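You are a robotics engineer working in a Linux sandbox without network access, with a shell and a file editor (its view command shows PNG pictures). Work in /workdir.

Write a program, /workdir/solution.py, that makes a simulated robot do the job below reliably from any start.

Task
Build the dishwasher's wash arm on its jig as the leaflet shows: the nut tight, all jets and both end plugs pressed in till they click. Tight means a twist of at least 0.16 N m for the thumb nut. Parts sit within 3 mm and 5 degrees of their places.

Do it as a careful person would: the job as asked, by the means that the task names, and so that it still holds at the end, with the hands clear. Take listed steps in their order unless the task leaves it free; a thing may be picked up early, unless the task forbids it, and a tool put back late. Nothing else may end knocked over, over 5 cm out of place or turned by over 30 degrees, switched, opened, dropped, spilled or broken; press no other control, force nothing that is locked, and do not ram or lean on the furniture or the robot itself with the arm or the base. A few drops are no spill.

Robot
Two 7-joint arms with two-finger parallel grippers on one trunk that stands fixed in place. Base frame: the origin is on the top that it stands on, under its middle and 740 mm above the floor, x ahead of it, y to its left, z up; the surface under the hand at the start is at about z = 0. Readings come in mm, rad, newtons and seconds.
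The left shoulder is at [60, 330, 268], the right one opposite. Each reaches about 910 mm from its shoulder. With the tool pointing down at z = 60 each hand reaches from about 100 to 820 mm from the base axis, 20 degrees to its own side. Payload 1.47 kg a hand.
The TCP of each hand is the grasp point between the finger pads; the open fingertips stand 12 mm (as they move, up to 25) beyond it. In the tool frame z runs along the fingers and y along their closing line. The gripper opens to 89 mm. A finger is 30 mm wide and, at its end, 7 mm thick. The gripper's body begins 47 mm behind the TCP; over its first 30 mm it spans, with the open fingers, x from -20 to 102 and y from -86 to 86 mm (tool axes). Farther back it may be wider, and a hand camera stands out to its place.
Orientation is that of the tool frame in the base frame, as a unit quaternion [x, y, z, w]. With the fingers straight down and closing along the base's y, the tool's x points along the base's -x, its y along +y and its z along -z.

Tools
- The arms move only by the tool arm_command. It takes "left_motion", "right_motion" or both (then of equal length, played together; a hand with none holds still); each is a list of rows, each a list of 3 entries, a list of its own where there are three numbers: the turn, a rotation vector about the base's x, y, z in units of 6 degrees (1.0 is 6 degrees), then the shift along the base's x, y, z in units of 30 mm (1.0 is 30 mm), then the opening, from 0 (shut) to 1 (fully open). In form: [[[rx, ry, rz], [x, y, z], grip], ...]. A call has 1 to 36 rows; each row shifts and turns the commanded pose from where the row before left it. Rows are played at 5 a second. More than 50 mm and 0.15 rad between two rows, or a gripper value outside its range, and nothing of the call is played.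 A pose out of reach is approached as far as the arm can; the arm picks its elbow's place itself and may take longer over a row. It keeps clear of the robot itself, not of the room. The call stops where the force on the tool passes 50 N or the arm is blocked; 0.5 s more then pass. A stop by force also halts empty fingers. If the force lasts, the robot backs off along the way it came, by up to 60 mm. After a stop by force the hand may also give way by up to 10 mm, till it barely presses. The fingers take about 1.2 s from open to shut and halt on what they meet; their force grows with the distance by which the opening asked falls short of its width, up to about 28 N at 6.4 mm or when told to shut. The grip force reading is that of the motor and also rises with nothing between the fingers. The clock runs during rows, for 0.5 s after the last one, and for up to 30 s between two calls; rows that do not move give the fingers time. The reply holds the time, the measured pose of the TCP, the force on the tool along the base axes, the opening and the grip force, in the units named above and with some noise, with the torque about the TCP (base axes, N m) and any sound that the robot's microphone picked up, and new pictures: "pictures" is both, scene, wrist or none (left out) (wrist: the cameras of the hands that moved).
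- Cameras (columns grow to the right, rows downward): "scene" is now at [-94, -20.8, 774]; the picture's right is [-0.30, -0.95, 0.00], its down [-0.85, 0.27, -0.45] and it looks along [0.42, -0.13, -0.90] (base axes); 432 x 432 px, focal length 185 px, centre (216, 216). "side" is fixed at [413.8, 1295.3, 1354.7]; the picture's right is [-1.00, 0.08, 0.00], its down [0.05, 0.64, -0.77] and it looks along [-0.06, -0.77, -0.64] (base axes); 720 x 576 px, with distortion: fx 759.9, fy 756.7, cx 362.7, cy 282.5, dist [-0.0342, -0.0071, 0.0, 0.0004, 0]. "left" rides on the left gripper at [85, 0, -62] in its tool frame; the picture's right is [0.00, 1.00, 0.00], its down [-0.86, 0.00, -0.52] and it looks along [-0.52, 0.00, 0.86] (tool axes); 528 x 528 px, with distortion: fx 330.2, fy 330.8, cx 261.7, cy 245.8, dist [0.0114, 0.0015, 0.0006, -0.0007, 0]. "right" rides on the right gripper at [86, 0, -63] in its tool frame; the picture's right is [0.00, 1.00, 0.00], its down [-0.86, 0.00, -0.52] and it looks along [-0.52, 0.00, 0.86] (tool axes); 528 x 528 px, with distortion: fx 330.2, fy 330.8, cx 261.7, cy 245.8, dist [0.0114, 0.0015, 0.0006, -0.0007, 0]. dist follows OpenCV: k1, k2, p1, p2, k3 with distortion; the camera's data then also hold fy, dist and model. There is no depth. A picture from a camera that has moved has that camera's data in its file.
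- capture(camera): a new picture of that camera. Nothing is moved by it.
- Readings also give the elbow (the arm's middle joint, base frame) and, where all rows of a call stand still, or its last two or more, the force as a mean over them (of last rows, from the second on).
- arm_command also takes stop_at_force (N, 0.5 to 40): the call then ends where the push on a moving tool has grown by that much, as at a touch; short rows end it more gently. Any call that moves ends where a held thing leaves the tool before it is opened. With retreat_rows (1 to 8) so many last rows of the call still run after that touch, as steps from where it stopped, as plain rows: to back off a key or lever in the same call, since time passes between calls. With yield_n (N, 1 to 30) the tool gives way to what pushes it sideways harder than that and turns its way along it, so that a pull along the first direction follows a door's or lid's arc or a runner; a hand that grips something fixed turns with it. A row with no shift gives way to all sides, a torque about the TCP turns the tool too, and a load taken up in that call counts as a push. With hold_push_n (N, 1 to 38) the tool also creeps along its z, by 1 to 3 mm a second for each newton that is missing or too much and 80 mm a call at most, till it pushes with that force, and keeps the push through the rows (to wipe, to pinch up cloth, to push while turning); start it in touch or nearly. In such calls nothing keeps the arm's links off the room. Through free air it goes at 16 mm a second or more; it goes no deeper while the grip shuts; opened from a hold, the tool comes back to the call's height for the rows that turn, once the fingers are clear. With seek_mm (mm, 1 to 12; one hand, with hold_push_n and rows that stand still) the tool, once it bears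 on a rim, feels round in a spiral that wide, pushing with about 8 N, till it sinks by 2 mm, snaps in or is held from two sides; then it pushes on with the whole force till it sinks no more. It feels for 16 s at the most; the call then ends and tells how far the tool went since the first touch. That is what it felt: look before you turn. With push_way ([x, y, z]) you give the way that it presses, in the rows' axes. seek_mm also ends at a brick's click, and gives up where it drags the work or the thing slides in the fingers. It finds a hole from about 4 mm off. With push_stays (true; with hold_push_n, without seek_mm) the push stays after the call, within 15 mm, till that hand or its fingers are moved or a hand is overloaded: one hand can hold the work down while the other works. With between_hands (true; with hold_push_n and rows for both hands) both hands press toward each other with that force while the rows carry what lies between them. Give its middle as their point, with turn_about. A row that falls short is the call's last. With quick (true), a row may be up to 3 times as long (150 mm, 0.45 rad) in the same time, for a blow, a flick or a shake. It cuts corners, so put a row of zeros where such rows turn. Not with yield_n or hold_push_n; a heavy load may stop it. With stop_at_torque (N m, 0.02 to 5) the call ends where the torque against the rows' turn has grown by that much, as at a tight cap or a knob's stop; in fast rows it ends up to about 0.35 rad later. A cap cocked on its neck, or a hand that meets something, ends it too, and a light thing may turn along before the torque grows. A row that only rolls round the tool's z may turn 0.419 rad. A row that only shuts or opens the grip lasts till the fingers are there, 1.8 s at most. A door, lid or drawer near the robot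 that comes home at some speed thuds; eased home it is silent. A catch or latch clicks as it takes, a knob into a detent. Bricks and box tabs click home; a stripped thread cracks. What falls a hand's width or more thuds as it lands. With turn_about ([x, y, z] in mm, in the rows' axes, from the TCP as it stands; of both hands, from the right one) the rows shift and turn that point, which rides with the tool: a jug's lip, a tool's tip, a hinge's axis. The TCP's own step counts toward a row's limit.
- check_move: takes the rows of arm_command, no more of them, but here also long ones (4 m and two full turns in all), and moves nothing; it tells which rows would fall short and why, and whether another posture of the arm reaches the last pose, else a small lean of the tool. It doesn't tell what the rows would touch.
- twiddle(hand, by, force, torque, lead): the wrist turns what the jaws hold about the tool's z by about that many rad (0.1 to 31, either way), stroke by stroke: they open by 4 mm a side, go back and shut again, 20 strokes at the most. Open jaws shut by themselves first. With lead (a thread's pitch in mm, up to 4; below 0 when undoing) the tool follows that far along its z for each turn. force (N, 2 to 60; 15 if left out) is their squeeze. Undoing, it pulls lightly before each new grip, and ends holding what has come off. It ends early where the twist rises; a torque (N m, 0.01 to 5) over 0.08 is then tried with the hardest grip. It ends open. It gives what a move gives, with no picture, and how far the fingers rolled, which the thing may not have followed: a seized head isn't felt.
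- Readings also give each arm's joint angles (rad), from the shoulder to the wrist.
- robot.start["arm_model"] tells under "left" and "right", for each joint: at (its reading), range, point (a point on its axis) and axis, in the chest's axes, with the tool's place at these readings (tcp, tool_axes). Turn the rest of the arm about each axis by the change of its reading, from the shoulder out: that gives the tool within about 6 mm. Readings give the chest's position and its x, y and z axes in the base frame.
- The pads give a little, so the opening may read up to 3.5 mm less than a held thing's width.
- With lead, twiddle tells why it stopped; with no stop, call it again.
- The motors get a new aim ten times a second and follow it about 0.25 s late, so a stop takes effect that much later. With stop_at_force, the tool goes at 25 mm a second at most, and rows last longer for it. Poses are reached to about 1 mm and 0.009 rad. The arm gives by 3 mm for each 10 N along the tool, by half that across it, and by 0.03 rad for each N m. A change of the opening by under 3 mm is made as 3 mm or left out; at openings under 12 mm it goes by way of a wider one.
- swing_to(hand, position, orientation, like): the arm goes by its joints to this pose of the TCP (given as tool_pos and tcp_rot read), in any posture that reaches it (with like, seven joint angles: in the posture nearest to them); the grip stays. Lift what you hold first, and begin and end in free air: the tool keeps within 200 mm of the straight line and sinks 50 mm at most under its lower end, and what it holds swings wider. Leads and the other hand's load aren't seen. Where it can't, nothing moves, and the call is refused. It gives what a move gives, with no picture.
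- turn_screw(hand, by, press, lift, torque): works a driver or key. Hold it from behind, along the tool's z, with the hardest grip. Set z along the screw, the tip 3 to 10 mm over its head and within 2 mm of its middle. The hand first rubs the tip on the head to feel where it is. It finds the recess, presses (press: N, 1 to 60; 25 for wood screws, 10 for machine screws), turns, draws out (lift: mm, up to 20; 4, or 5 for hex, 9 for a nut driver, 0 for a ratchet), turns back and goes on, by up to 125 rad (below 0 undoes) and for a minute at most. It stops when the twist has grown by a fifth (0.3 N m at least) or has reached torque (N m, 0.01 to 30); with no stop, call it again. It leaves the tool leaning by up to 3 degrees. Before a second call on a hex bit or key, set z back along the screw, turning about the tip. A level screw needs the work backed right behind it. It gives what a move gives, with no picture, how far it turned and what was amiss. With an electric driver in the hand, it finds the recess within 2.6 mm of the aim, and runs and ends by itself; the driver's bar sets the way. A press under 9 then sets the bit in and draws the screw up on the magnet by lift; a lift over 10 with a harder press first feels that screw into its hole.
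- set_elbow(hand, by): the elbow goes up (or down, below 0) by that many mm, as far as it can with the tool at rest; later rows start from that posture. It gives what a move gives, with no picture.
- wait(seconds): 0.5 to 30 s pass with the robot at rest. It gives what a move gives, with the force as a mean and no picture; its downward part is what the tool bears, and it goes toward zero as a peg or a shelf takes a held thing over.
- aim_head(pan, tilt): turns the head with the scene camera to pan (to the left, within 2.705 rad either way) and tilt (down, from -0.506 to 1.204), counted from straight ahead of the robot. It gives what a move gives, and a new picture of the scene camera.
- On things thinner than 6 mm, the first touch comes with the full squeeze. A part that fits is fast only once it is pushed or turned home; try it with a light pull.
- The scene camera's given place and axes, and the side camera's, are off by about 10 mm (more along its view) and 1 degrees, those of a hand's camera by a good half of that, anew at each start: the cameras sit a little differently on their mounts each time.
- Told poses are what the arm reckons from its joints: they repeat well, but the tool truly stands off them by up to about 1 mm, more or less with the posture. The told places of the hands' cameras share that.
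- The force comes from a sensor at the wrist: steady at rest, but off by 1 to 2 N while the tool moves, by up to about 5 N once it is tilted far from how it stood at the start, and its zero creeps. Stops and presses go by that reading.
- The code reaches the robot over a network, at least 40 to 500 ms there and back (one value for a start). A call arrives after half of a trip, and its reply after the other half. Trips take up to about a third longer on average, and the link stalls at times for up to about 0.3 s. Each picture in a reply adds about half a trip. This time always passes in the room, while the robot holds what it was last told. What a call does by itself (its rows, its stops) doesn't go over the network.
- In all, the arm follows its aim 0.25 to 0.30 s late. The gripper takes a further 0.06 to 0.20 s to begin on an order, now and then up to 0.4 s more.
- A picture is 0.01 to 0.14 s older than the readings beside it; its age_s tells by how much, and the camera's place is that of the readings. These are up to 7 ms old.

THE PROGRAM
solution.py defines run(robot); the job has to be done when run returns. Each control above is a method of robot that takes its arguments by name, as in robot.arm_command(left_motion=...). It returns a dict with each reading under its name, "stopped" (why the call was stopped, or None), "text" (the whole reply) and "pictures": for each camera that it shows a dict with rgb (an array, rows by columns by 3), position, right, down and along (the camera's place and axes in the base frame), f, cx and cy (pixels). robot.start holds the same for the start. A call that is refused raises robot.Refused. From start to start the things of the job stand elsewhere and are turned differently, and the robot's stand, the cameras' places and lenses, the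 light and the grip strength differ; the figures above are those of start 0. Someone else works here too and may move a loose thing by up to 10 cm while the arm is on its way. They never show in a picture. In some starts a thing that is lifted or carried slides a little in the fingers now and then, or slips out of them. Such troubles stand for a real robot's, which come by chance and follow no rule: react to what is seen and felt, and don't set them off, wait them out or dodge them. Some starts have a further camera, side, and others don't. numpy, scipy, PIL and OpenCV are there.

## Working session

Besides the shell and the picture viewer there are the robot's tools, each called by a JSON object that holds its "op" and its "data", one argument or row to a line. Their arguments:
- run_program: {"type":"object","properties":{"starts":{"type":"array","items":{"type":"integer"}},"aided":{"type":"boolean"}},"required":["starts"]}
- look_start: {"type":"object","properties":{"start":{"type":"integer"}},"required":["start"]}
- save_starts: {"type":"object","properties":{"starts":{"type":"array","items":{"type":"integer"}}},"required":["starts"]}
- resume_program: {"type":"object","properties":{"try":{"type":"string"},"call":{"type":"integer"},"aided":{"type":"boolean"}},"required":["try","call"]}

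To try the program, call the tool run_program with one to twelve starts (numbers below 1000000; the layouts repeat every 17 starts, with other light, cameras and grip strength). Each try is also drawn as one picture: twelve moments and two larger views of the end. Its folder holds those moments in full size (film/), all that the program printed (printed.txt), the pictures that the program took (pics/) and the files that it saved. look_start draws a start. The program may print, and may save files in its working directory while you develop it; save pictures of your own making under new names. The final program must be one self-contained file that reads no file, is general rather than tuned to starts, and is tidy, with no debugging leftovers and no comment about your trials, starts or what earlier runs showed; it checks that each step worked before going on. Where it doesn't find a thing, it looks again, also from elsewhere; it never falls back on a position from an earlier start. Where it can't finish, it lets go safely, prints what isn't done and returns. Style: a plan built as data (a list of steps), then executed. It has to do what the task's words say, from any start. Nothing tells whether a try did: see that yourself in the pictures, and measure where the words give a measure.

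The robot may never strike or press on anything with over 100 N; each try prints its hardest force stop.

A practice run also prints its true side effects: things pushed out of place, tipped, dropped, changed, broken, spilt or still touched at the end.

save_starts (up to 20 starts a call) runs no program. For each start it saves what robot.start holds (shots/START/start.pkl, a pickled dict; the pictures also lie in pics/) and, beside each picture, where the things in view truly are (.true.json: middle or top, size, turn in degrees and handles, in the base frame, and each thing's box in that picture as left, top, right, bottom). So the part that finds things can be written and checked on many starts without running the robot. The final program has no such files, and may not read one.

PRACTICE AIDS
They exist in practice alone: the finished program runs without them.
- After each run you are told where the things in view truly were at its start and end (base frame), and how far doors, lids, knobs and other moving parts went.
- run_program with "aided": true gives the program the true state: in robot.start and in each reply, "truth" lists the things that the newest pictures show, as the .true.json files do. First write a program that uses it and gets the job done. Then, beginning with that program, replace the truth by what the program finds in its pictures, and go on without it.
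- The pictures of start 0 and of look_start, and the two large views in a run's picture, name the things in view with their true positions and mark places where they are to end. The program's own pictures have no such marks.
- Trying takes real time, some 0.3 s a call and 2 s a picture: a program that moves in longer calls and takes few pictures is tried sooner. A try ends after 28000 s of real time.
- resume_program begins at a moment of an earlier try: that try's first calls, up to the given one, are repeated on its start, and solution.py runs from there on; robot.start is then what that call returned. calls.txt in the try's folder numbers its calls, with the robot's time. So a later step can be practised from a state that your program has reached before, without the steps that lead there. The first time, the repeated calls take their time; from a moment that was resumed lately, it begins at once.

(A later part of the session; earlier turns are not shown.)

```bash
cd /workdir && sed -n 1,420p dev/p4.py
```

```text
# ------------------------------------------------------------------------------------ the bench

class Bench:
    """What is known of the things on the work top."""

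    def __init__(self, kinds):
        self.parts = [Part(kind) for kind in kinds]
        self.arm = next(part for part in self.parts if part.kind is WASH_ARM)
        self.jig = None
        self.jig_solids, self.leaflet, self.tray, self.clutter, self.wall = [], [], [], [], []

    def having(self, state, kind=None):
        return [part for part in self.parts if part.state == state and kind in (None, part.kind)]

    def part_solids(self, *without):
        return [solid for part in self.parts if part.state != "lost" and part not in without
                for solid in part.solids()]

    def solids(self, *without):
        return (ROBOT_SOLIDS + self.jig_solids + self.leaflet + self.tray + self.clutter + self.wall
                + self.part_solids(*without))

    def assembly(self):
        """The room that the finished wash arm takes up."""
        return [Solid(self.jig, (-20, -ARM_END, ARM_SEAT), (20, ARM_END, ARM_TOP + 16)),
                Solid(self.jig, (-27, -90, ARM_SEAT), (27, 90, NUT_SEAT + NUT.height))]

    def scans(self, views, kind, *without):
        """Scans for one kind of part, in which the other known things are not mistaken for it."""
        screens = ROBOT_SOLIDS + self.jig_solids + self.tray + self.part_solids(*without)
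        if kind is PLUG:
            return [Scan(view, kind, self.leaflet + screens, []) for view in views]
        alike = (RING, ORANGE_JET) if kind in (RING, ORANGE_JET) else (kind,)
        unlike = [p for p in self.parts if p.kind not in alike or (p.kind is RING and p.state == "fitted")]
        return [Scan(view, kind, self.leaflet + self.part_solids(*unlike, *without), screens) for view in views]

    def levels(self, point_at):
        """The heights of the surfaces that a line of sight meets; `point_at` follows that line."""
        tops = {PLATE_TOP: self.jig_solids[:1], TRAY_TOP: self.tray,
                ARM_TOP: self.arm.solids() if self.arm.state == "fitted" else []}
        found = [level for level, solids in tops.items()
                 if clearance(point_at(level + 8)[None] - 9 * UP, solids) < 2
                 and np.linalg.norm((point_at(level + 8) - self.jig.p)[:2]) > 14]
        spot = point_at(8)
        on_top = spot[0] > 0 and any(np.linalg.norm(spot - p) < REACH for p in SHOULDERS.values())
        if on_top and clearance(spot[None], self.jig_solids[:1] + self.tray + self.leaflet) > 0:
            found.append(0.0)
        return found

    def seat(self, kind, y):
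        """The place of a jet on top of the wash arm, or of a plug in one of its ends."""
        if kind is PLUG:
            return self.arm.pose * Pose([0, y, WASH_ARM.height / 2], turn_onto(UP, [0, np.sign(y), 0]))
        return hole_pose(self.arm.pose, y)

    def perches(self, kind):
        """The poses in which a part of this kind may be on the spindle or in an end of the wash arm."""
        mounted = self.arm.state == "fitted"
        if kind is PLUG:
            return [self.seat(kind, end * (ARM_END + gap)) for end in (-1, 1) for gap in (0, 7) if mounted]
        levels = {NUT: (NUT_SEAT, SPINDLE_TOP - 3.5),
                  RING: (ARM_TOP if mounted else COLLAR_TOP, SPINDLE_SHOULDER, SPINDLE_TOP)}
        return [self.jig.shifted(level * UP) for level in levels.get(kind, ())]

    def note(self, part, pose):
        part.pose, part.state = pose, "loose"
        self.clutter = [solid for solid in self.clutter if solid.distance(part.middle[None])[0] > 0]

    def note_clutter(self, views):
        """Takes dark things that do not belong to the job as obstacles."""
        ticks = np.arange(-500, 501, 10.0)
        grid = np.stack(np.meshgrid(self.jig.p[0] + ticks, self.jig.p[1] + 200 + ticks, [25.0]), -1)[:, :, 0]
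        dark, seen = np.zeros((2, *grid.shape[:2]))
        for scan in self.scans(views, PLUG):
            pixels = scan.view.project(grid.reshape(-1, 3))
            shown = scan.view.shows(pixels, scan.blind).reshape(seen.shape)
            dark += shown & map_coordinates(scan.mask, pixels.T[::-1], order=0).reshape(seen.shape)
            seen += shown
        for _, _, cells in blobs(dark > 0.7 * np.maximum(seen, 1), 12):
            (x, y), radius = cv2.minEnclosingCircle(np.float32(grid[cells][:, :2]))
            solid = post(Pose([x, y, 0]), radius + 5, 0, 65)
            if radius < 110 and all(solid.distance(p.middle[None])[0] > 15 for p in self.having("loose")):
                self.clutter.append(solid)

    def free_spots(self, hand):
        """Open places on the work top for what a hand holds, those near and easy to reach first."""
        solids = self.solids(hand.part) + self.assembly()
        spots = [self.jig([x, y, 0]) for x in range(-220, 61, 20) for y in range(-160, 381, 20)]
        rooms = [clearance(spot + [[0, 0, 5], [0, 0, 45]], solids, 70) for spot in spots]
        costs = [np.linalg.norm(spot - hand.pose.p) - 8 * room + 5 * max(320 - hand.span(spot), 0)
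                 for spot, room in zip(spots, rooms)]
        return [spots[k] for k in np.argsort(costs) if rooms[k] > 35 and 230 < hand.span(spots[k]) < REACH]


# --------------------------------------------------------------------------------------- grasps

APPROACH = 92.0
CARRY_HEIGHT = 46.0
TIP_GAP = 1.8
TURN_FROM, TURN_TO = -60.0, 30.0


@dataclass
class Grasp:
    tool: Pose
    widths: tuple
    opening: float
    cost: float

    @property
    def hover(self):
        return self.tool.shifted(-APPROACH * self.tool.axis)


def grasp_at(point, floor, yaw, pitch, offset, widths, gap, cost):
    """A grasp with the fingertips at the height `floor` and `point` at `offset` along the tool's x."""
    R = attitude(yaw, pitch)
    corner = min((R @ [x - offset, 0, 0])[2] for x in (-15, 15))
    depth = (point[2] + corner - floor) / -R[2, 2]
    tool = Pose(point - R @ [offset, 0, fingertip(widths[0]) - depth], R)
    return Grasp(tool, widths, widths[1] + 2 * gap, cost + abs(pitch) + 3 * (7 - gap))


def floor_under(part):
    """The height down to which the fingers may reach beside a part."""
    return part.pose(part.kind.pieces()[0])[:, 2].min() + TIP_GAP


def head_middle(part):
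    return part.pose((part.kind.height - part.kind.taper) / 2 * UP)


def fitting_grasps(part):
    """Grasps that leave free the faces on which the part is fitted."""
    kind, floor, widths = part.kind, floor_under(part), (2 * part.kind.radius,) * 2
    for gap in (7, 3.5):
        if kind is WASH_ARM:
            for yaw, pitch in itertools.product((90, 270), (0, -14, -28)):
                yield grasp_at(part.middle, floor + 1.2, bearing(part.pose.R[:, 0]) + yaw, pitch, 0,
                               widths, gap, 0)
        elif kind is PLUG:
            for yaw, offset in ((180, -17), (0, 17)):
                yield grasp_at(part.pose.p, floor, bearing(part.pose.axis) + yaw, 0, offset,
                               widths, gap, 20 * (offset > 0))
        else:
            for yaw, pitch in itertools.product(range(0, 360, 15), (0,) if kind is NUT else (0, -12, -24)):
                yield grasp_at(part.pose(4 * UP), floor + 2.2 * (kind is NUT), yaw, pitch, pitch / 2.4,
                               widths, gap, abs(wrap(yaw - 90)) / 15)


def edge_offset(point, floor, pitch, depth):
    """The offset with which leaning fingers come down to the floor and reach `depth` beyond a point."""
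    slope = np.radians(abs(pitch))
    return -np.sign(pitch) * min((point[2] - floor - depth * np.cos(slope)) / np.sin(slope) - 15, 5)


def fetching_grasps(part):
    """Grasps that are only good enough to take a small part to a better place."""
    kind, floor, lying = part.kind, floor_under(part), part.pose.lying
    anchors = [head_middle(part)]
    if lying and kind.stem:
        anchors += [part.pose(z * UP) for z in (kind.height - kind.taper - 1, 1 - kind.stem / 2)]
    for (rank, anchor), swing in itertools.product(enumerate(anchors), range(0, 360, 15)):
        yaw = swing + bearing(part.pose.axis) * lying
        side = heading(yaw + 90)
        across = part.pose(part.points()) @ side
        point = anchor + side * ((across.max() + across.min()) / 2 - anchor @ side)
        widths = (2 * kind.stem_radius or kind.height, across.max() - across.min())
        cost = 15 * rank + lying * (0 if swing % 180 == 0 else 10 if swing % 90 == 0 else 40)
        styles = [(0, 0, 0), (0, 11, 0), (0, -11, 0), (0, 11, 3.5), (0, -11, 3.5), (-7, 0, 1.5)]
        styles += [(pitch, edge_offset(point, floor, pitch, 4), 0) for pitch in (20, -20, -45, -62)]
        for gap, (pitch, offset, rise) in itertools.product((7, 3.5), styles):
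            yield grasp_at(point, floor + rise, yaw, pitch, offset, widths, gap, cost + abs(offset) + 4 * rise)


def turning_grasps(part):
    """Grasps from which a quarter turn of the hand brings an upset part toward its proper rest."""
    point, floor = head_middle(part), floor_under(part)
    offset = edge_offset(point, floor, TURN_FROM, 2.2)
    for yaw in [bearing(part.pose.axis)] if part.pose.lying else range(0, 360, 15):
        yield grasp_at(point, floor, yaw, TURN_FROM, offset, (2 * part.kind.radius,) * 2, 7, 0)


def useful_grasps(part):
    return turning_grasps(part) if part.upset else fitting_grasps(part)


def awkwardness(hand, tool):
    """A cost for tool poses near the limits of the arm; infinite where it should not go."""
    roll = abs(hand.posture(tool)[0][6])
    strain = max(hand.strain(tool), hand.strain(tool.shifted(50 * UP)))
    if hand.span(tool.p) > REACH or strain > 0 or roll > 172:
        return np.inf
    other_shoulder = hand.shoulder * [1, -1, 1]
    crowding = 205 - np.linalg.norm((tool.p - WRIST_TO_TCP * tool.axis - other_shoulder)[:2])
    return 3 * max(roll - 150, 0) + max(crowding, 0)


def rank_grasps(hand, part, grasps, solids):
    """The grasps that the hand has room for, the best first."""
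    ranked, bodies = [], {}
    near = [solid for solid in solids if solid.distance(part.middle[None])[0] < 330]
    for grasp in grasps:
        cost = grasp.cost + awkwardness(hand, grasp.tool)
        if cost == np.inf:
            continue
        if grasp.opening not in bodies:
            bodies[grasp.opening] = gripper_points(grasp.opening)
        points = grasp.tool(bodies[grasp.opening])
        raised = np.maximum(points, [-np.inf, -np.inf, floor_under(part) + 6.5])
        room = clearance(raised, near, 8)
        if room > 1 and clearance(points, near, 1) > 0.3:
            tried = sum(Pose(R=R).error_to(Pose(R=grasp.tool.R))[1] < 20 for R in part.failed_grasps)
            ranked.append((cost + 5 * (8 - room) + 25 * tried, grasp))
    for _, grasp in sorted(ranked, key=lambda pair: pair[0]):
        way_in = [grasp.tool.toward(grasp.hover, share) for share in (0.15, 0.35, 0.6, 1)]
        if all(hand.strain(pose) <= 0 and clearance(pose(bodies[grasp.opening]), near, 2) > 1 for pose in way_in):
            yield grasp


# -------------------------------------------------------------------------------------- the job

PARKED = {"left": Pose([400, 420, 340], attitude(90)), "right": Pose([480, -500, 340], attitude(90))}
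OVERVIEW = [Pose([x, y, z], attitude(0, pitch)) for x, y, z, pitch in (
    (410, 100, 320, -15), (220, 20, 300, -20), (250, -190, 290, -20), (330, -120, 320, 25))]
MORE_OVERVIEW = [Pose([x, y, z], attitude(yaw, pitch)) for x, y, z, yaw, pitch in (
    (330, 0, 340, 0, 25), (330, -240, 340, 0, 25), (280, -60, 340, 90, -25), (280, -260, 320, 90, -25))]
CALIBRATION_VIEWS = ((250, 45, 5), (260, 110, -28), (240, 180, -10), (250, 250, 0), (205, 90, -5),
                     (270, 140, 10), (270, 300, -15))
GOOD_MATCH = 0.62
PROBES = sorted(((1.4 * i, 1.4 * j) for i in range(-2, 3) for j in range(-3, 4)),
                key=lambda probe: np.hypot(1.3 * probe[0], probe[1]))[:23]
PROBES.insert(3, (0, 0))
LANE = 76.0
NUT_TWIST, NUT_PITCH = 0.25, 1.25
MISHAPS = (Trouble, ValueError, ArithmeticError, cv2.error)


class Job:
    def __init__(self, robot, kinds):
        readings = dict(robot.start)
        self.hands = {side: Hand(robot, side, readings) for side in SHOULDERS}
        self.bench = Bench(kinds)
        self.attempt = 0

    # Getting about

    def routes(self, hand, goal):
        """Lists of corners that lead to a goal. A part is carried low and beside the jig if it can be."""
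        here, jig = hand.pose, self.bench.jig
        if hand.part:
            low = [[here.toward(goal, max(1 - LANE / (np.linalg.norm((goal.p - here.p)[:2]) + 1), 0)).p]]
            for x in (-LANE, LANE):
                first, last = (jig([x, jig.inverse()(pose.p)[1], 0]) for pose in (here, goal))
                low += [[last], [first, last]]

            def cost(vias):
                legs = list(zip([here.p] + vias, vias + [goal.p]))
                nearest = min(hand.span(a + k * (b - a)) for a, b in legs for k in (0, 0.25, 0.5, 0.75))
                return sum(np.linalg.norm((b - a)[:2]) for a, b in legs) + 5 * max(280 - nearest, 0)

            for vias in sorted(low, key=cost):
                turned = [Pose(via, goal.R if via is vias[-1] else here.R).at_height(here.p[2]) for via in vias]
                top = max(here.p[2], goal.p[2])
                yield turned + [turned[-1].at_height(top), goal.at_height(top), goal]
        for level in (0, 150, 220, 340):
            start, end = here.at_height(max(level, here.p[2])), goal.at_height(max(level, goal.p[2]))
            upright = [Pose(pose.p, attitude(angles(pose.R)[0])) for pose in (start, end)]
            yield [start, end, goal]
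            if min(start.axis @ -UP, end.axis @ -UP) < 0.95:
                yield [start, *upright, end, goal]
            if jig:
                yield [start, *(Pose([jig.p[0], *pose.p[1:]], pose.R) for pose in upright), end, goal]
            nearest = min(hand.path([start, end]), key=lambda pose: hand.span(pose.p))
            outward = max(400 - hand.span(nearest.p), 0) * heading(bearing(nearest.p - hand.shoulder))
            yield [start, nearest.shifted(outward), end, goal]

    def route(self, hand, goal):
        """The poses along a free way to a goal, or None."""
        solids, body = self.bench.solids(hand.part) + [WORK_TOP], hand.body()

        def room(pose):
            return min(clearance(pose(body), solids, 12), clearance(hand.forearm(pose), self.bench.leaflet, 70) - 55)

        if room(goal) < 1 or hand.span(goal.p) > REACH or hand.strain(goal) > 0:
            return None
        least_room, most_strain = min(room(goal), room(hand.pose)) - 1, max(hand.strain(hand.pose), 0) + 1
        free = (hand.path(corners, 35 if hand.part else 45) for corners in self.routes(hand, goal) if all(
            hand.strain(pose) < most_strain and room(pose) >= least_room for pose in hand.path(corners, 20)))
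        return next(filter(hand.can_follow, free), None)

    def travel(self, hand, goal):
        """Goes to a goal if there is a way. Returns whether it did."""
        poses = self.route(hand, goal)
        if not poses:
            return False
        while poses:
            folded = [k for k, pose in enumerate(poses) if hand.strain(pose) > -70]
            count = max(folded[0], 4) if folded else len(poses)
            hand.follow(poses[:count])
            poses = poses[count:]
            if hand.elbow_out > 90 or clearance(hand.pose(hand.body()), self.bench.solids(hand.part), 30) >= 30:
                hand.straighten()
        hand.go(goal)
        return True

    def must_travel(self, hand, goal):
        if not self.travel(hand, goal):
            raise Trouble(f"the {hand.side} hand found no free way")

    def draw_back(self, hand, height):
        """Lifts the hand until its lowest point is at a height, backing out from under an overhang."""
        here, body, solids = hand.pose, hand.body(), self.bench.solids(hand.part)
        rise = max(height - here(body)[:, 2].min(), 0) * UP
        if min(clearance(here.shifted(k * rise)(body), solids, 2) for k in (0.4, 0.7, 1)) < 1 < rise[2]:
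            if here.axis[2] > -0.95:
                here = here.shifted(-55 * here.axis)
                hand.go(here)
                rise = max(height - here(body)[:, 2].min(), 0) * UP
        hand.follow(hand.path([here.shifted(rise)], 35, unwind=False))

    def park(self, hand):
        if hand.pose.error_to(PARKED[hand.side])[0] > 10:
            self.must_travel(hand, PARKED[hand.side])

    def other(self, hand):
        return next(other for other in self.hands.values() if other is not hand)

    # Finding things

    def views(self, hand, poses):
        """Takes a picture from each of the poses that can be reached."""
        for pose in poses:
            hand.opening = FULL_OPENING
            if self.travel(hand, pose):
                yield hand.look()

    def two_views(self, hand, point, distance):
        """Pictures of a place from two sides."""
        outward = bearing(point - hand.shoulder) + (0, 0, 35, -35, 70)[self.attempt % 5]
        poses = [viewpoint(point, distance, outward + twist, -8) for twist in (120, 240, 180, 50, 310)]
        return list(itertools.islice(self.views(hand, poses), 2))

    def calibrate(self, hand, views):
        """Fits the camera's mount and the wash arm's pose to more pictures of the arm's holes."""
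        arm = self.bench.arm
        aim = arm.pose(WASH_ARM.height * UP) + [45 if arm.state == "loose" else 15, 20, 0]
        poses = [viewpoint(aim, *view) for view in CALIBRATION_VIEWS]
        poses = [pose for pose in poses if hand.span(pose.p) > 270]
        views = views + list(itertools.islice(self.views(hand, poses), 5))
        sightings = [(view, find_wash_arm(view, arm.pose.p[2], arm.pose)[1]) for view in views]
        sightings = [(view, seen) for view, seen in sightings if seen]
        if len(sightings) < 3:
            raise Trouble("too few holes of the wash arm were seen")
        pose, mount, misfit = adjust(sightings, arm.pose, hand.mount, True)
        if misfit > 0.9:
            raise Trouble("the pictures of the wash arm do not agree")
        arm.pose, hand.mount = pose.at_height(arm.pose.p[2]), mount
        for view in views:
            view.remount(mount)
        return views

    def sight(self, hand, part, views, near, reach):
        """The pose in which some pictures show a part within reach of a pose, or None."""
        if part.kind is WASH_ARM:
            for level in (0.0, ARM_SEAT):
                found = [(view, *find_wash_arm(view, level, near if reach < 50 else None)) for view in views]
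                found = [(view, pose, seen) for view, pose, seen in found if seen]
                if found:
                    view, pose, seen = max(found, key=lambda sighting: len(sighting[2]))
                    pose, _, misfit = adjust([(view, seen)], pose, hand.mount, False)
                    if misfit < 1.2:
                        return pose.at_height(level)
            return None
        expected = [near] * (reach < 50) + self.bench.perches(part.kind) * (reach > 50 or len(views) > 1)
        for match, pose in find_parts(self.bench.scans(views, part.kind, part), self.bench.levels, expected):
            if match > GOOD_MATCH and np.linalg.norm(pose.p - near.p) < reach:
                return pose
        return None

    def search(self, hand, part):
        """Looks for a lost part, first where it was last and then all over the work top."""
        last = part.pose or self.bench.jig.shifted([0, 200, 0])
        places = [self.bench.jig([x, y, 0]) for x in (-170, 40) for y in (-300, -90, 120, 330)]
        places = [last.at_height(0).p] + sorted(places, key=lambda place: np.linalg.norm(place - last.p))
        sides = ((120, 300, -18), (240, 300, -18), (180, 260, 5), (50, 260, 5), (310, 260, 5))
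        order = sorted(itertools.product(range(len(places)), range(len(sides))), key=sum)
        poses = [viewpoint(places[p], sides[s][1], bearing(places[p] - hand.shoulder) + sides[s][0], sides[s][2])
                 for p, s in order]
        for view in self.views(hand, poses):
            lead = self.sight(hand, part, [view], last, np.inf)
            if lead:
                views = self.two_views(hand, lead(part.kind.middle), 220) or [view]
                pose = self.sight(hand, part, views, lead, 40)
                if pose:
                    return self.bench.note(part, pose)
        raise DeadEnd(f"a {part.kind.name} is nowhere to be seen")

    def check_place(self, hand, part):
        """Corrects a part's pose from a picture. Returns how it has moved from the pose expected."""
        expected = part.pose
        pose = self.sight(hand, part, [hand.look()], expected, 40)
        if pose is None or pose.stance != expected.stance or abs(pose.p[2] - expected.p[2]) > 3:
            part.state = "lost"
            raise Trouble(f"the {part.kind.name} is not where it was")
        self.bench.note(part, pose)
        if part.kind is not WASH_ARM:
            part.pose = Pose(pose.p, turn_onto(expected.axis, pose.axis) @ expected.R)
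        return part.pose * expected.inverse()

    # Handling parts

    def grip(self, hand, part, grasps):
        """Closes the fingers on a part. Returns False if none of the grasps can be reached."""
        refused = []
        for grasp in rank_grasps(hand, part, grasps, self.bench.solids(part)):
            if len(refused) < 25 and all(grasp.tool.error_to(other)[1] > 10 for other in refused):
                hand.opening = grasp.opening
                poses = self.route(hand, grasp.hover)
                if poses and hand.can_follow(poses + [grasp.tool]):
```

```bash
cd /workdir && sed -n 420,810p dev/p4.py
```

```text
                if poses and hand.can_follow(poses + [grasp.tool]):
                    break
                refused.append(grasp.tool)
        else:
            return False
        part.failed_grasps.append(grasp.tool.R)
        self.must_travel(hand, grasp.hover)
        tool = self.check_place(hand, part) * grasp.tool
        distance, swing = tool.error_to(grasp.tool)
        grasp.tool, shift = tool, max(distance / 5, swing / 7)
        if shift > 3 or (shift > 1 and not any(rank_grasps(hand, part, [grasp], self.bench.solids(part)))):
            raise Trouble(f"the {part.kind.name} has moved")
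        hand.go(tool.shifted(-28 * tool.axis), within=0.8)
        blocked = hand.feel(tool.p - hand.pose.p, 6) and hand.pose.error_to(tool)[0] > 3
        if not blocked:
            hand.jaws(0)
        if blocked or not grasp.widths[0] - 3 < hand.width < grasp.widths[1] + 3:
            hand.jaws(grasp.opening)
            hand.go(grasp.hover)
            raise Trouble(f"the fingers missed the {part.kind.name}")
        part.failed_grasps.clear()
        hand.part, hand.hold = part, Pose(hand.pose.p, tool.R).inverse() * part.pose
        hand.hold.p[1] -= hand.hold(part.kind.middle)[1]
        return True

    def lift(self, hand):
        bottom = hand.part.pose(hand.part.points())[:, 2].min()
        on_jig = hand.part.middle[2] > COLLAR_TOP
        if on_jig and hand.feel(6 * UP, 10, 2):
            part = self.release(hand)
            part.state = "lost"
            raise Trouble(f"the {part.kind.name} does not come away")
        self.draw_back(hand, SPINDLE_TOP + 12 if on_jig else max(CARRY_HEIGHT, bottom + 30))

    def release(self, hand):
        """Opens the fingers and draws back. Returns the part that was held."""
        part = hand.part_with("loose")
        hand.jaws(hand.width + 12)
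        self.draw_back(hand, max(part.middle[2] + 45, 70))
        return part

    def set_down(self, hand, spot, R):
        """Puts the held part on the work top, with the tool turned to R. Returns whether it could."""
        middle, lowest = R @ hand.hold(hand.part.kind.middle), (hand.body() @ R.T)[:, 2].min()
        goal = Pose([*(spot - middle)[:2], -lowest], R)
        if awkwardness(hand, goal) > 40 or not self.travel(hand, goal.shifted(25 * UP)):
            return False
        hand.feel(-29 * UP, 3, 3)
        part = self.release(hand)
        part.pose = part.pose.shifted(-part.pose(part.points())[:, 2].min() * UP)
        return True

    def put_aside(self, hand, user):
        """Puts the held part where the hand `user` can go on with it, or else in any open place."""
        part, held = hand.part, hand.pose * hand.hold
        solids = self.bench.solids(part) + self.bench.assembly()
        spots = [spot for spot in self.bench.free_spots(hand) if np.linalg.norm((spot - part.middle)[:2]) > 30]
        if part.kind is WASH_ARM:
            spots = [self.bench.jig([x, 0, 0]) for x in (-110, -90, -140)]

        def swings(spot):
            if part.pose.lying:
                outward = bearing(spot - user.shoulder) - bearing(held.axis)
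                return sorted((wrap(outward + twist) for twist in (95, 265, 0)), key=abs)
            if part.kind is WASH_ARM:
                return [wrap(2 * (bearing(self.bench.jig.R[:, 0]) - bearing(held.R[:, 0]))) / 2]
            return 0, 90, -90

        def handy(spot, swing):
            trial = Part(part.kind, Pose(spot, turn(swing * UP) @ held.R))
            trial.pose.p += spot - trial.middle
            trial.pose.p[2] -= trial.pose(part.points())[:, 2].min()
            grasp = next(rank_grasps(user, trial, useful_grasps(trial), solids), None)
            return grasp and awkwardness(user, grasp.tool) < 40

        places = [(spot, swing) for spot in spots for swing in swings(spot)]
        for spot, swing in itertools.chain(itertools.islice((p for p in places if handy(*p)), 40), places):
            if self.set_down(hand, spot, turn(swing * UP) @ hand.pose.R):
                return
        raise Trouble(f"there is no place to put the {part.kind.name}")

    def move_aside(self, hand, part, user):
        """Takes a part to a better place. Returns False if it cannot be reached."""
        if part.kind is WASH_ARM or not self.grip(hand, part, fetching_grasps(part)):
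            return False
        self.lift(hand)
        self.put_aside(hand, user)
        return True

    def turn_over(self, hand):
        """Gives the held part a quarter turn and puts it down."""
        self.draw_back(hand, 70)
        yaw = angles(hand.pose.R)[0]
        places = itertools.product(self.bench.free_spots(hand)[:60], (0, 45, -45, 90, -90))
        if not any(self.set_down(hand, spot, attitude(yaw + swing, TURN_TO)) for spot, swing in places):
            raise Trouble(f"there is no room to turn the {hand.part.kind.name} over")

    def take(self, hand, kind):
        """Picks up a part of one kind, ready for fitting; it rights or frees one first if need be."""
        for _ in range(8):
            parts = sorted(self.bench.having("loose", kind), key=lambda part: (
                not part.upset, round(part.pose.p[2] / 5), np.linalg.norm(part.pose.p - self.bench.jig.p)))
            for part in parts:
                if self.grip(hand, part, useful_grasps(part)):
                    if not part.upset:
                        return self.lift(hand)
                    self.turn_over(hand)
                    break
                if (part.upset or part is parts[-1]) and self.move_aside(hand, part, hand):
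                    break
            else:
                self.free_up(hand, parts[0])
        raise Trouble(f"no {kind.name} could be picked up")

    def free_up(self, hand, part):
        """Moves a neighbour out of a part's way, or has the other hand bring the part."""
        for neighbour in self.bench.having("loose"):
            if 0 < np.linalg.norm(neighbour.middle - part.middle) < 45 and self.move_aside(hand, neighbour, hand):
                return
        helper = self.other(hand)
        self.park(hand)
        if not helper.mount.any():
            self.calibrate(helper, [])
        brought = self.move_aside(helper, part, hand)
        self.park(helper)
        if not brought:
            part.state = "lost"
            raise Trouble(f"the {part.kind.name} is out of reach")

    def tool_for(self, hand, seat, swings):
        """The best tool pose that puts the held part on a seat, turned by one of the swings."""
        body, solids = gripper_points(hand.width + 12), self.bench.solids(hand.part)

        def cost(tool):
            return (awkwardness(hand, tool) - 5 * clearance(tool(body), solids, 8)
                    + abs(wrap(angles(tool.R)[0] - 90)) / 15)

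        return min((seat * Pose(R=turn(swing * UP)) * hand.hold.inverse() for swing in swings), key=cost)

    def onto_spindle(self, hand, seat, rest):
        """Lowers the held part over the spindle until it is `rest` above its seat."""
        tool = self.tool_for(hand, seat, range(0, 360, 180 if hand.part.kind is WASH_ARM else 15))
        above = tool.shifted((SPINDLE_TOP + 9 - seat.p[2]) * UP)
        self.must_travel(hand, above.shifted(4 * UP))
        hand.go(above, within=0.6)
        for radius in (3, 4, 6, None):
            hand.feel((tool.p[2] + rest - 5 - hand.pose.p[2]) * UP, 4, 3)
            gap = hand.pose.p[2] - tool.p[2] - rest
            if gap < 1.5 or (gap < 5 and radius != 3):
                return
            if radius:
                hand.seek(-UP, 8, radius)
        hand.go(above)
        raise Trouble(f"the {hand.part.kind.name} did not go onto the spindle")

    def insert(self, hand, seat):
        """Dabs the held part's stem round its hole until it enters, and presses. Returns whether it clicked."""
        kind, way = hand.part.kind, -seat.axis
        if kind is PLUG:
            R = attitude(bearing(way) + (0 if hand.hold.axis[0] > 0 else 180))
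            tool = Pose(seat.p - R @ hand.hold.p, R)
        else:
            tool = self.tool_for(hand, seat, range(0, 360, 15))
        clear, rim = tool.shifted(-(kind.stem + (28 if kind is PLUG else 13)) * way), kind.stem - 4
        self.must_travel(hand, clear)
        width = hand.width
        for across, along in PROBES:
            aim = tool.shifted(across * tool.R[:, 1] + along * np.cross(way, tool.R[:, 1]))
            hand.go(aim.shifted(-(rim + 9) * way), within=0.6)
            hand.feel(aim.p - 2 * way - hand.pose.p, 5, 2)
            gap = hand.press(aim, way, rim)
            if hand.clicked or (gap < rim and np.linalg.norm(np.cross(hand.pose.p - aim.p, way)) < 4):
                self.release(hand).pose = seat
                return hand.clicked
            hand.shift(-(max(rim - gap, 0) + 6) * way)
            if gap < rim or abs(hand.width - width) > 1.5 or abs(width - 2 * kind.radius) > 1.5:
                break
            rim = max(rim, gap - 4)
        hand.go(clear)
        raise Trouble(f"the {kind.name} did not go into its hole")

    def press_with_fingertips(self, hand, part, seat):
        """Presses a part that is in its hole. Returns whether it clicked, or stays home when pressed again."""
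        way, sideways = -seat.axis, part.kind is PLUG
        R = attitude(bearing(way) if sideways else 90)
        contact = [-15, 0, fingertip(0) - 8] if sideways else [0, 0, fingertip(0)]
        tool = Pose(seat(part.kind.height * UP) - R @ contact, R)
        hand.jaws(0)
        self.must_travel(hand, tool.shifted(-25 * way))
        touched = hand.feel(tool.p + 4 * way - hand.pose.p, 5, 3)
        if touched and hand.press(tool, way) < 1.5:
            part.pressed_home += 1
        hand.go(tool.shifted(-25 * way))
        return hand.clicked or part.pressed_home >= 3

    def locate_all(self, hand, kind):
        for part in self.bench.having("lost", kind):
            self.search(hand, part)

    def recover(self, hand):
        """Brings a hand back to empty and clear after some trouble."""
        if hand.part:
            self.lift(hand)
            self.put_aside(hand, hand)
        hand.jaws(max(hand.width, 40))
        self.draw_back(hand, 110)

    # The steps of the plan

    def unfold(self, _):
        """Draws the hands in level from the sides of the room, then raises them."""
        for hand in self.hands.values():
            x, y, z = hand.pose.p
            hand.go(Pose([max(x, 330), np.clip(y, -500, 500), z], hand.pose.R))
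            hand.go(hand.pose.at_height(max(z, 340)))

    def survey(self, hand):
        """Finds the wash arm, the leaflet, the jig and the small parts that lie about."""
        bench, views, pose, leaflet = self.bench, [], None, None
        for poses in (OVERVIEW, MORE_OVERVIEW):
            if not (pose and leaflet):
                views += self.views(hand, poses)
                pose, _ = max((find_wash_arm(view, 0.0) for view in views), key=lambda found: len(found[1]),
                              default=(None, {}))
                leaflet = pose and find_leaflet(views, pose)
        if not (pose and leaflet):
            raise Trouble("the wash arm or its leaflet is not to be seen")
        bench.note(bench.arm, pose)
        bench.leaflet = leaflet_solids(leaflet)
        views = self.calibrate(hand, views)
        bench.leaflet = leaflet_solids(find_leaflet(views, pose) or leaflet)
        jig = find_jig(views, bench.arm.pose.p)
        if jig is None:
            raise Trouble("the jig is not to be seen")
        bench.jig = jig.at_height(0)
        bench.jig_solids, bench.wall = jig_solids(bench.jig), [wall_solid(bench.jig)]
        for kind in (RING, NUT, PLUG):
            found = find_parts(bench.scans(views, kind), bench.levels)
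            for part, (match, pose) in zip(bench.having("lost", kind), found):
                if match > GOOD_MATCH + 0.1:
                    bench.note(part, pose)
        bench.note_clutter(views)

    def clear_way(self, hand):
        """Moves the parts that could not be picked up once the wash arm is on the jig."""
        for kind in (RING, NUT, PLUG):
            self.locate_all(hand, kind)
        for part in self.bench.having("loose"):
            user = self.other(hand) if part.kind is PLUG else hand
            solids = self.bench.solids(part) + self.bench.assembly()
            if part.kind in (RING, NUT, PLUG) and not part.upset:
                if not next(rank_grasps(user, part, fitting_grasps(part), solids), None):
                    self.move_aside(hand, part, user)

    def stack(self, hand, kind, level):
        """Puts a ring or the wash arm onto the spindle."""
        seat = self.bench.jig.shifted(level * UP)
        self.locate_all(hand, kind)
        part = next((p for p in self.bench.having("loose", kind) if p.is_at(seat, 2.5, 2)), None)
        if part is None:
            self.take(hand, kind)
            self.onto_spindle(hand, seat, 0)
            part = self.release(hand)
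            part.pose = Pose(seat.p, part.pose.R if kind is WASH_ARM else seat.R)
            self.draw_back(hand, level + 75)
            self.check_place(hand, part)
            if not part.is_at(seat, 2.5, 2):
                part.state = "lost"
                raise Trouble(f"the {kind.name} does not sit in its place")
        part.state = "fitted"

    def screw_on(self, hand, kind, level):
        """Starts the nut on the thread and turns it until it is tight."""
        seat = self.bench.jig.shifted(level * UP)
        self.locate_all(hand, kind)
        nut, = self.bench.having("loose", kind)
        if not nut.is_at(seat, 4, 10):
            self.take(hand, kind)
            self.onto_spindle(hand, seat, 8.5)
        elif not self.grip(hand, nut, fitting_grasps(nut)):
            raise Trouble("the nut on the spindle cannot be reached")
        hand.part_with("loose")
        tight = any(hand.order("twiddle", hand=hand.side, by=31, force=20, torque=NUT_TWIST,
                               lead=NUT_PITCH)["stopped"] for _ in range(4))
        tight = tight and "torque asked" in hand.readings["stopped"]
        hand.opening, nut.pose = hand.width, seat
        self.draw_back(hand, level + 75)
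        self.check_place(hand, nut)
        if not (tight and nut.is_at(seat, 2.5, 2)):
            nut.state = "lost"
            raise Trouble("the nut is not tight")
        nut.state = "fitted"

    def measure_wash_arm(self, hand):
        self.calibrate(hand, [])

    def find_jets(self, hand):
        """Finds the jets and the tray that they stand in, beyond an end of the jig."""
        bench, jets = self.bench, []
        for offset in ((0, -290), (0, -400), (-150, -250), (150, -330), (0, 290)):
            views = self.two_views(hand, bench.jig([*offset, TRAY_TOP]), 250)
            for kind in (BLUE_JET, ORANGE_JET) if views else ():
                found = find_parts(bench.scans(views, kind), lambda _: [TRAY_TOP])
                for part, (match, pose) in zip(bench.having("lost", kind), found):
                    if match > GOOD_MATCH:
                        bench.note(part, pose)
                        jets.append(bench.jig.inverse()(pose.p))
            if jets:
                low, high = np.min(jets, 0) - TRAY_RIM, np.max(jets, 0) + TRAY_RIM
                bench.tray = [Solid(bench.jig, (*low[:2], 0), (*high[:2], TRAY_TOP))]
                bench.clutter = [solid for solid in bench.clutter if clearance(solid.hull, bench.tray) > 15]
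                return
        raise Trouble("the jets are not to be seen")

    def press_in(self, hand, kind, y):
        """Presses a jet into a hole on top of the wash arm, or a plug into one of its ends."""
        seat = self.bench.seat(kind, y)
        self.locate_all(hand, kind)
        part = next((p for p in self.bench.having("loose", kind) if p.is_at(seat, 5, 8.5)), None)
        clicked = False
        if part is None:
            self.take(hand, kind)
            part = hand.part
            clicked = self.insert(hand, seat)
        if not clicked and not self.press_with_fingertips(hand, part, seat):
            part.state = "lost"
            raise Trouble(f"the {kind.name} did not click in")
        part.pose, part.state = seat, "fitted"

    # Carrying out the plan

    def perform(self, step):
        """Carries out a step, trying again after trouble. Returns whether it is done."""
        hand = self.hands[step.side]
        for self.attempt in range(step.tries):
            try:
                if self.attempt:
                    self.recover(hand)
                if step.action is not Job.unfold:
                    self.park(self.other(hand))
                step.action(self, hand, *step.details)
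                return True
            except MISHAPS as trouble:
                print(f"{step.name}: {trouble}")
                if isinstance(trouble, DeadEnd):
                    break
        return False

    def finish(self):
        """Puts down whatever is held and takes the hands clear."""
        for hand in self.hands.values():
            with suppress(*MISHAPS):
                if hand.part:
                    self.recover(hand)
            with suppress(*MISHAPS):
                if hand.part:
                    hand.feel(-hand.pose.p[2] * UP)
                    self.release(hand)
                self.park(hand)


@dataclass
class Step:
    name: str
    side: str
    action: object
    details: tuple = ()
    tries: int = 15


PLAN = [
    Step("raise the hands", "left", Job.unfold, tries=2),
    Step("look over the work top", "left", Job.survey, tries=3),
    Step("clear the way for the wash arm", "left", Job.clear_way),
    Step("lower ring", "left", Job.stack, (RING, COLLAR_TOP)),
    Step("wash arm", "left", Job.stack, (WASH_ARM, ARM_SEAT)),
    Step("upper ring", "left", Job.stack, (RING, ARM_TOP)),
    Step("thumb nut", "left", Job.screw_on, (NUT, NUT_SEAT)),
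    Step("measure the wash arm's holes", "right", Job.measure_wash_arm, tries=3),
    Step("find the jets", "right", Job.find_jets, tries=2),
    *(Step(f"blue jet at {y} mm", "right", Job.press_in, (BLUE_JET, y)) for y in (112, 77, 42, -42, -77, -112)),
    *(Step(f"orange jet at {y} mm", "right", Job.press_in, (ORANGE_JET, y)) for y in (152, -152)),
    *(Step(f"end plug at {y:.0f} mm", "right", Job.press_in, (PLUG, y)) for y in (ARM_END, -ARM_END)),
]


def run(robot):
    job = Job(robot, [step.details[0] for step in PLAN if step.details])
    left_over = list(itertools.dropwhile(job.perform, PLAN))
    job.finish()
    print("Not done: " + ", ".join(step.name for step in left_over) if left_over else "The wash arm is built.")
```

```bash
cd /workdir && cat dev/dbg.py dev/inj.py lg.sh lc.sh mk.sh; ls runs | tail -30
```

```text
# ---- development wrapper
import pickle, traceback, time, re
np.set_printoptions(precision=1,suppress=True,linewidth=200)
_log=None
def LOG(*a):
    global _log
    _log=_log or open('log.txt','w')
    _print(*a,file=_log,flush=True)
def EV(*a): LOG('!!',*a)
import builtins; _print=builtins.print
def print(*a): EV(*a); _print(*a)
class Spy:
    def __init__(s,robot): s._r=robot; s.start=robot.start; s.Refused=robot.Refused; s._n=0; s.truth=None
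    def __getattr__(s,name):
        def f(**k):
            try: r=getattr(s._r,name)(**k)
            except s.Refused as e: EV('refused',name,e); raise
            s._n+=1
            side='left' if 'left_motion' in k or k.get('hand')=='left' else 'right'
            opts=' '.join(f'{a}={b}' for a,b in k.items() if 'motion' not in a and a not in('position','orientation','like','hand','push_way'))
            extra=[re.sub(r'; the commanded pose.*','',l) for l in r['text'].split('\n') if not l.startswith(('time_s','left_','right_','chest','head')) and 'joints allow' not in l]
            if name=='capture': s.truth=r.get('truth'); s.pic=r['pictures'][k['camera']]
            if 'time_s' in r and name!='capture':
                g=lambda n:np.array(r[side+'_'+n])
                LOG(f"#{s._n} {r['time_s']:.1f} {side[0]} {name[:5]} n{len(k.get(side+'_motion',[]))} {opts} p{g('tool_pos')} a{angles(Rotation.from_quat(g('tcp_rot')).as_matrix())} F{g('contact_force')} w{g('gripper_width')} j{g('joint angles')} e{g('elbow').round()}",*extra)
            elif name=='check_move':
                if 'short' in r['text']: LOG(f'#{s._n} check',r['text'][:200])
            else: LOG(f'#{s._n}',name,opts)
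            return r
        return f
def _wrap(cls,name,after=None,before=None):
    old=getattr(cls,name)
    def new(self,*a,**k):
        if before: before(self,*a,**k)
        r=old(self,*a,**k)
        if after: after(self,r,*a,**k)
        return r
    setattr(cls,name,new)
_J=[]
_wrap(Job,'__init__',lambda job,*a:_J.append(job))
def _plain(o):
    if isinstance(o,Kind): return ('Kind',o.name)
    if isinstance(o,(Pose,Solid,Part,Bench)): return (type(o).__name__,{k:_plain(v) for k,v in o.__dict__.items() if k!='arm'})
    if isinstance(o,list): return [_plain(v) for v in o]
    return o
def _saved(hand,view):
    spy=hand.robot; rec=dict(spy.pic); rec.update(tool_pos=hand.reading('tool_pos'),tcp_rot=hand.reading('tcp_rot'),truth=spy.truth,width=hand.width,side=hand.side,mount=hand.mount,bench=_plain(_J[0].bench))
    rec['rgb']=cv2.imencode('.png',rec['rgb'])[1]; pickle.dump(rec,open(f'v{spy._n:03d}.pkl','wb'))
_wrap(Hand,'look',_saved)
def _err(spy,kind,pose):
    c=pose(kind.middle); T=[t for t in spy.truth or [] if t['name']==kind.name]
    if not T: return ''
    t=min(T,key=lambda t:np.linalg.norm(c-t['centre'])); return f"err{c-t['centre']} tilt{t.get('tilt')} yaw{t.get('yaw')}"
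def _sighted(job,pose,hand,part,views,near,reach):
    LOG('sight',part.kind.name,None if pose is None else f'{pose.p} ax{pose.axis} d{pose.p-near.p} '+_err(hand.robot,part.kind,pose))
_wrap(Job,'sight',_sighted)
_fp=find_parts
def find_parts(*a,**k):
    r=_fp(*a,**k); LOG('found',a[0][0].kind.name,len(a[0]),*[f'{m:.2f}{p.p}' for m,p in r]); return r
_adj=adjust
def adjust(s,*a):
    r=_adj(s,*a); LOG('adjust',[len(x[1]) for x in s],r[0].p,round(bearing(r[0].R[:,0]),2),np.array2string(r[1],precision=2),round(r[2],2)); return r
_wrap(Job,'perform',before=lambda job,step:LOG('==',step.name,'cpu',round(time.process_time())))
def _bench(job,r,hand):
    b=job.bench; LOG('jig',b.jig.p,round(bearing(b.jig.R[:,0]),2),'clutter',[(s.local.inverse().p[:2],round(s.radius)) for s in b.clutter])
_wrap(Job,'note_clutter' if 0 else 'survey',_bench)
for _s in PLAN:
    if _s.action.__name__=='survey': _s.action=Job.survey
_run=run
def run(robot):
    try: _run(Spy(robot))
    except Exception: print(traceback.format_exc()[-600:])

# ---- practice only: the fingers let go of a part on purpose, to exercise the recovery
CHANCE={'blue jet':0.12,'orange jet':0.2,'bearing ring':0.15,'thumb nut':0.2,'end plug':0.4,'wash arm':0.6}
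MOST=3
exec(globals().get('INJ',''))
_st={'rng':None,'drops':0,'in':None}
_grip=Job.grip
def _g(job,hand,part,grasps):
    ok=_grip(job,hand,part,grasps)
    _st['rng']=_st['rng'] or np.random.default_rng(int(hand.robot.start['pictures']['scene']['rgb'].sum())+SEED)
    _st['in']=None
    if ok: LOG('gripped',part.kind.name,'upset' if part.upset else '',part.pose.p,'ax',part.pose.axis,'tool',angles(hand.pose.R),'w',hand.width)
    if ok and not part.upset and _st['drops']<MOST and _st['rng'].random()<CHANCE.get(part.kind.name,0) and part.middle[2]<40:
        _st['in']=int(_st['rng'].integers(1,13))
    return ok
Job.grip=_g
_play=Hand.play
def _p(hand,rows,**o):
    if hand.part and _st['in'] is not None and not o and hand.opening==0:
        if _st['in']<len(rows):
            k=_st['in']; _st['in']=None; _st['drops']+=1
            _play(hand,rows[:k]); w=hand.width
            hand.jaws(w+10); hand.jaws(0); EV('INJECTED drop of',hand.part.kind.name,'at',hand.pose.p)
            raise Trouble(f"the {hand.part_with('lost').kind.name} slipped out")
        _st['in']=max(1,_st['in']-len(rows))
    return _play(hand,rows,**o)
Hand.play=_p
SEED=3
#!/bin/sh
# lg.sh run  -> non-call lines
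grep -v '^#' runs/$1/log.txt | sed 's/array//g' | cut -c1-${2:-170}
#!/bin/sh
# lc.sh RUN PATTERN N [width] -> N lines of the log from the pattern on, condensed
grep -m1 -A$3 "$2" runs/$1/log.txt | sed 's/ j\[[^]]*\]//; s/ e\[[^]]*\]//; s/stopped in row/S/; s/(\(right\|left\) hand): the force on the tool changed by as much as was asked//; s/ arm_c//; s/hardest.*so far: [0-9]*//; s/stop_at_force/saf/; s/  */ /g' | cut -c1-${4:-150}
#!/bin/sh
# ./mk.sh [extra dev files]  -> solution.py ; ./mk.sh final -> without the development wrapper
cd /workdir
if [ "$1" = final ]; then cat dev/p1.py dev/p2.py dev/p3.py dev/p4.py > solution.py
else cat dev/p1.py dev/p2.py dev/p3.py dev/p4.py dev/dbg.py "$@" > solution.py; fi
python3 -c "import runpy; runpy.run_path('solution.py')" && wc -l solution.py
018_start42
018_start43
019_start39
019_start41
019_start44
019_start45
019_start46
019_start47
020_start44
020_start46
020_start47
020_start48
020_start49
020_start50
021_start44
021_start47
021_start51
021_start52
021_start53
021_start54
021_start55
021_start56
022_start44
022_start53
022_start54
022_start57
022_start58
022_start59
022_start60
022_start61
```

```bash
cd /workdir && ./lg.sh 022_start44 200 | grep -n -A70 "== thumb nut" | head -120
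```

```text
27:== thumb nut cpu 8
28-found thumb nut 1 0.93[232.6  81.    0. ]
29-sight thumb nut [232.6  81.    0. ] ax[0. 0. 1.] d[-0.  0.  0.] err[-0.4 -0.   0. ] tilt0 yaw56.0
30-!! thumb nut: the fingers missed the thumb nut
31-found thumb nut 1 0.94[145.   77.2   0. ]
32-sight thumb nut None
33-!! thumb nut: the thumb nut is not where it was
34-found thumb nut 1 0.89[143.9  77.8   0. ]
35-sight thumb nut [143.9  77.8   0. ] ax[0. 0. 1.] d[-88.7  -3.2   0. ] err[-1.1  0.8  0. ] tilt0 yaw60.0
36-found thumb nut 2 0.94[145.   77.2   0. ]
37-sight thumb nut [145.   77.2   0. ] ax[0. 0. 1.] d[ 1.  -0.5  0. ] err[-0.   0.2  0. ] tilt0 yaw60.0
38-found thumb nut 1 0.94[144.8  77.6   0. ]
39-sight thumb nut [144.8  77.6   0. ] ax[0. 0. 1.] d[-0.2  0.3  0. ] err[-0.2  0.6  0. ] tilt0 yaw60.0
40-gripped thumb nut  [144.8  77.6   0. ] ax [0. 0. 1.] tool [150.2  -0.1  -0. ] w 36.0
41-!! INJECTED drop of thumb nut at [168.9  15.9  74.9]
42-!! thumb nut: the thumb nut slipped out
43-found thumb nut 1 0.96[142.3 -19.5   0. ]
44-sight thumb nut [142.3 -19.5   0. ] ax[0. 0. 1.] d[-26.7 -35.5 -45.8] err[ 0.3 -0.5  0. ] tilt180 yaw-123.0
45-found thumb nut 2 0.88[142.4 -20.1   0. ]
46-sight thumb nut [142.4 -20.1   0. ] ax[0. 0. 1.] d[ 0.2 -0.6  0. ] err[ 0.4 -1.1  0. ] tilt180 yaw-123.0
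47-found thumb nut 1 0.90[143.9 -19.    0. ]
48-sight thumb nut [143.9 -19.    0. ] ax[0. 0. 1.] d[1.4 1.1 0. ] err[ 1.9 -0.   0. ] tilt180 yaw-123.0
49-gripped thumb nut  [143.9 -19.    0. ] ax [0. 0. 1.] tool [-179.9    0.     0.1] w 36.0
50-found thumb nut 1 0.96[ 329.  -197.7   72. ]
51-sight thumb nut [ 329.  -197.7   72. ] ax[0. 0. 1.] d[-1.1  2.1  0. ] err[-1.   1.3 -1. ] tilt180 yaw-27.0
52-!! thumb nut: the nut is not tight
53-found thumb nut 1 0.94[ 329.5 -200.1   72. ]
54-sight thumb nut [ 329.5 -200.1   72. ] ax[0. 0. 1.] d[ 0.5 -2.3  0. ] err[-0.5 -1.1 -1. ] tilt180 yaw-27.0
55-found thumb nut 2 0.91[ 330.  -199.4   72. ]
56-sight thumb nut [ 330.  -199.4   72. ] ax[0. 0. 1.] d[0.5 0.7 0. ] err[ 0.  -0.4 -1. ] tilt180 yaw-27.0
57-found thumb nut 1 0.92[ 329.6 -201.1   72. ]
58-sight thumb nut [ 329.6 -201.1   72. ] ax[0. 0. 1.] d[-0.5 -1.7  0. ] err[-0.4 -2.1 -1. ] tilt180 yaw-27.0
59-gripped thumb nut  [ 329.6 -201.1   72. ] ax [0. 0. 1.] tool [90.2 -0.  -0.3] w 36.0
60-found thumb nut 1 0.96[ 329.3 -197.5   72. ]
61-sight thumb nut [ 329.3 -197.5   72. ] ax[0. 0. 1.] d[-0.7  2.3  0. ] err[-0.7  2.5 -1. ] tilt180 yaw172.0
62-!! thumb nut: the nut is not tight
63-found thumb nut 1 0.95[ 329.7 -200.    72. ]
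64-sight thumb nut [ 329.7 -200.    72. ] ax[0. 0. 1.] d[ 0.4 -2.5  0. ] err[-0.3  0.  -1. ] tilt180 yaw172.0
65-found thumb nut 2 0.92[ 330.2 -199.6   72. ]
66-sight thumb nut [ 330.2 -199.6   72. ] ax[0. 0. 1.] d[0.5 0.4 0. ] err[ 0.2  0.4 -1. ] tilt180 yaw172.0
67-found thumb nut 1 0.93[ 329.9 -200.9   72. ]
68-sight thumb nut [ 329.9 -200.9   72. ] ax[0. 0. 1.] d[-0.2 -1.3  0. ] err[-0.1 -0.9 -1. ] tilt180 yaw172.0
69-gripped thumb nut  [ 329.9 -200.9   72. ] ax [0. 0. 1.] tool [90.1  0.2 -0.1] w 35.7
70-found thumb nut 1 0.96[ 328.8 -198.8   72. ]
71-sight thumb nut [ 328.8 -198.8   72. ] ax[0. 0. 1.] d[-1.2  1.   0. ] err[-1.2  1.2 -1. ] tilt180 yaw3.0
72-!! thumb nut: the nut is not tight
73-found thumb nut 1 0.94[ 329.3 -201.    72. ]
74-sight thumb nut [ 329.3 -201.    72. ] ax[0. 0. 1.] d[ 0.4 -2.2  0. ] err[-0.7 -1.  -1. ] tilt180 yaw3.0
75-found thumb nut 2 0.91[ 330.  -200.6   72. ]
76-sight thumb nut [ 330.  -200.6   72. ] ax[0. 0. 1.] d[0.7 0.3 0. ] err[-0.  -0.6 -1. ] tilt180 yaw3.0
77-found thumb nut 1 0.92[ 329.5 -201.8   72. ]
78-sight thumb nut [ 329.5 -201.8   72. ] ax[0. 0. 1.] d[-0.4 -1.2  0. ] err[-0.5 -1.8 -1. ] tilt180 yaw3.0
79-gripped thumb nut  [ 329.5 -201.8   72. ] ax [0. 0. 1.] tool [89.8 -0.   0. ] w 36.0
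80-found thumb nut 1 0.96[ 329.7 -197.9   72. ]
81-sight thumb nut [ 329.7 -197.9   72. ] ax[0. 0. 1.] d[-0.4  1.9  0. ] err[-0.3  2.1 -1. ] tilt180 yaw-151.0
82-!! thumb nut: the nut is not tight
83-found thumb nut 1 0.94[ 329.8 -200.1   72. ]
84-sight thumb nut [ 329.8 -200.1   72. ] ax[0. 0. 1.] d[ 0.1 -2.2  0. ] err[-0.2 -0.1 -1. ] tilt180 yaw-151.0
85-found thumb nut 2 0.92[ 330.7 -199.5   72. ]
86-sight thumb nut [ 330.7 -199.5   72. ] ax[0. 0. 1.] d[1.  0.5 0. ] err[ 0.7  0.5 -1. ] tilt180 yaw-151.0
87-found thumb nut 1 0.93[ 330.3 -200.9   72. ]
88-sight thumb nut [ 330.3 -200.9   72. ] ax[0. 0. 1.] d[-0.4 -1.4  0. ] err[ 0.3 -0.9 -1. ] tilt180 yaw-151.0
89-gripped thumb nut  [ 330.3 -200.9   72. ] ax [0. 0. 1.] tool [90.2  0.2 -0. ] w 36.0
90-found thumb nut 1 0.97[ 329.4 -197.7   72. ]
91-sight thumb nut [ 329.4 -197.7   72. ] ax[0. 0. 1.] d[-0.6  2.1  0. ] err[-0.6  2.3 -1. ] tilt180 yaw33.0
92-!! thumb nut: the nut is not tight
93-found thumb nut 1 0.94[ 329.9 -200.4   72. ]
94-sight thumb nut [ 329.9 -200.4   72. ] ax[0. 0. 1.] d[ 0.4 -2.7  0. ] err[-0.1 -0.4 -1. ] tilt180 yaw33.0
95-found thumb nut 2 0.90[ 330.3 -200.2   72. ]
96-sight thumb nut [ 330.3 -200.2   72. ] ax[0. 0. 1.] d[0.5 0.2 0. ] err[ 0.3 -0.2 -1. ] tilt180 yaw33.0
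97-found thumb nut 1 0.93[ 330.1 -200.9   72. ]
```

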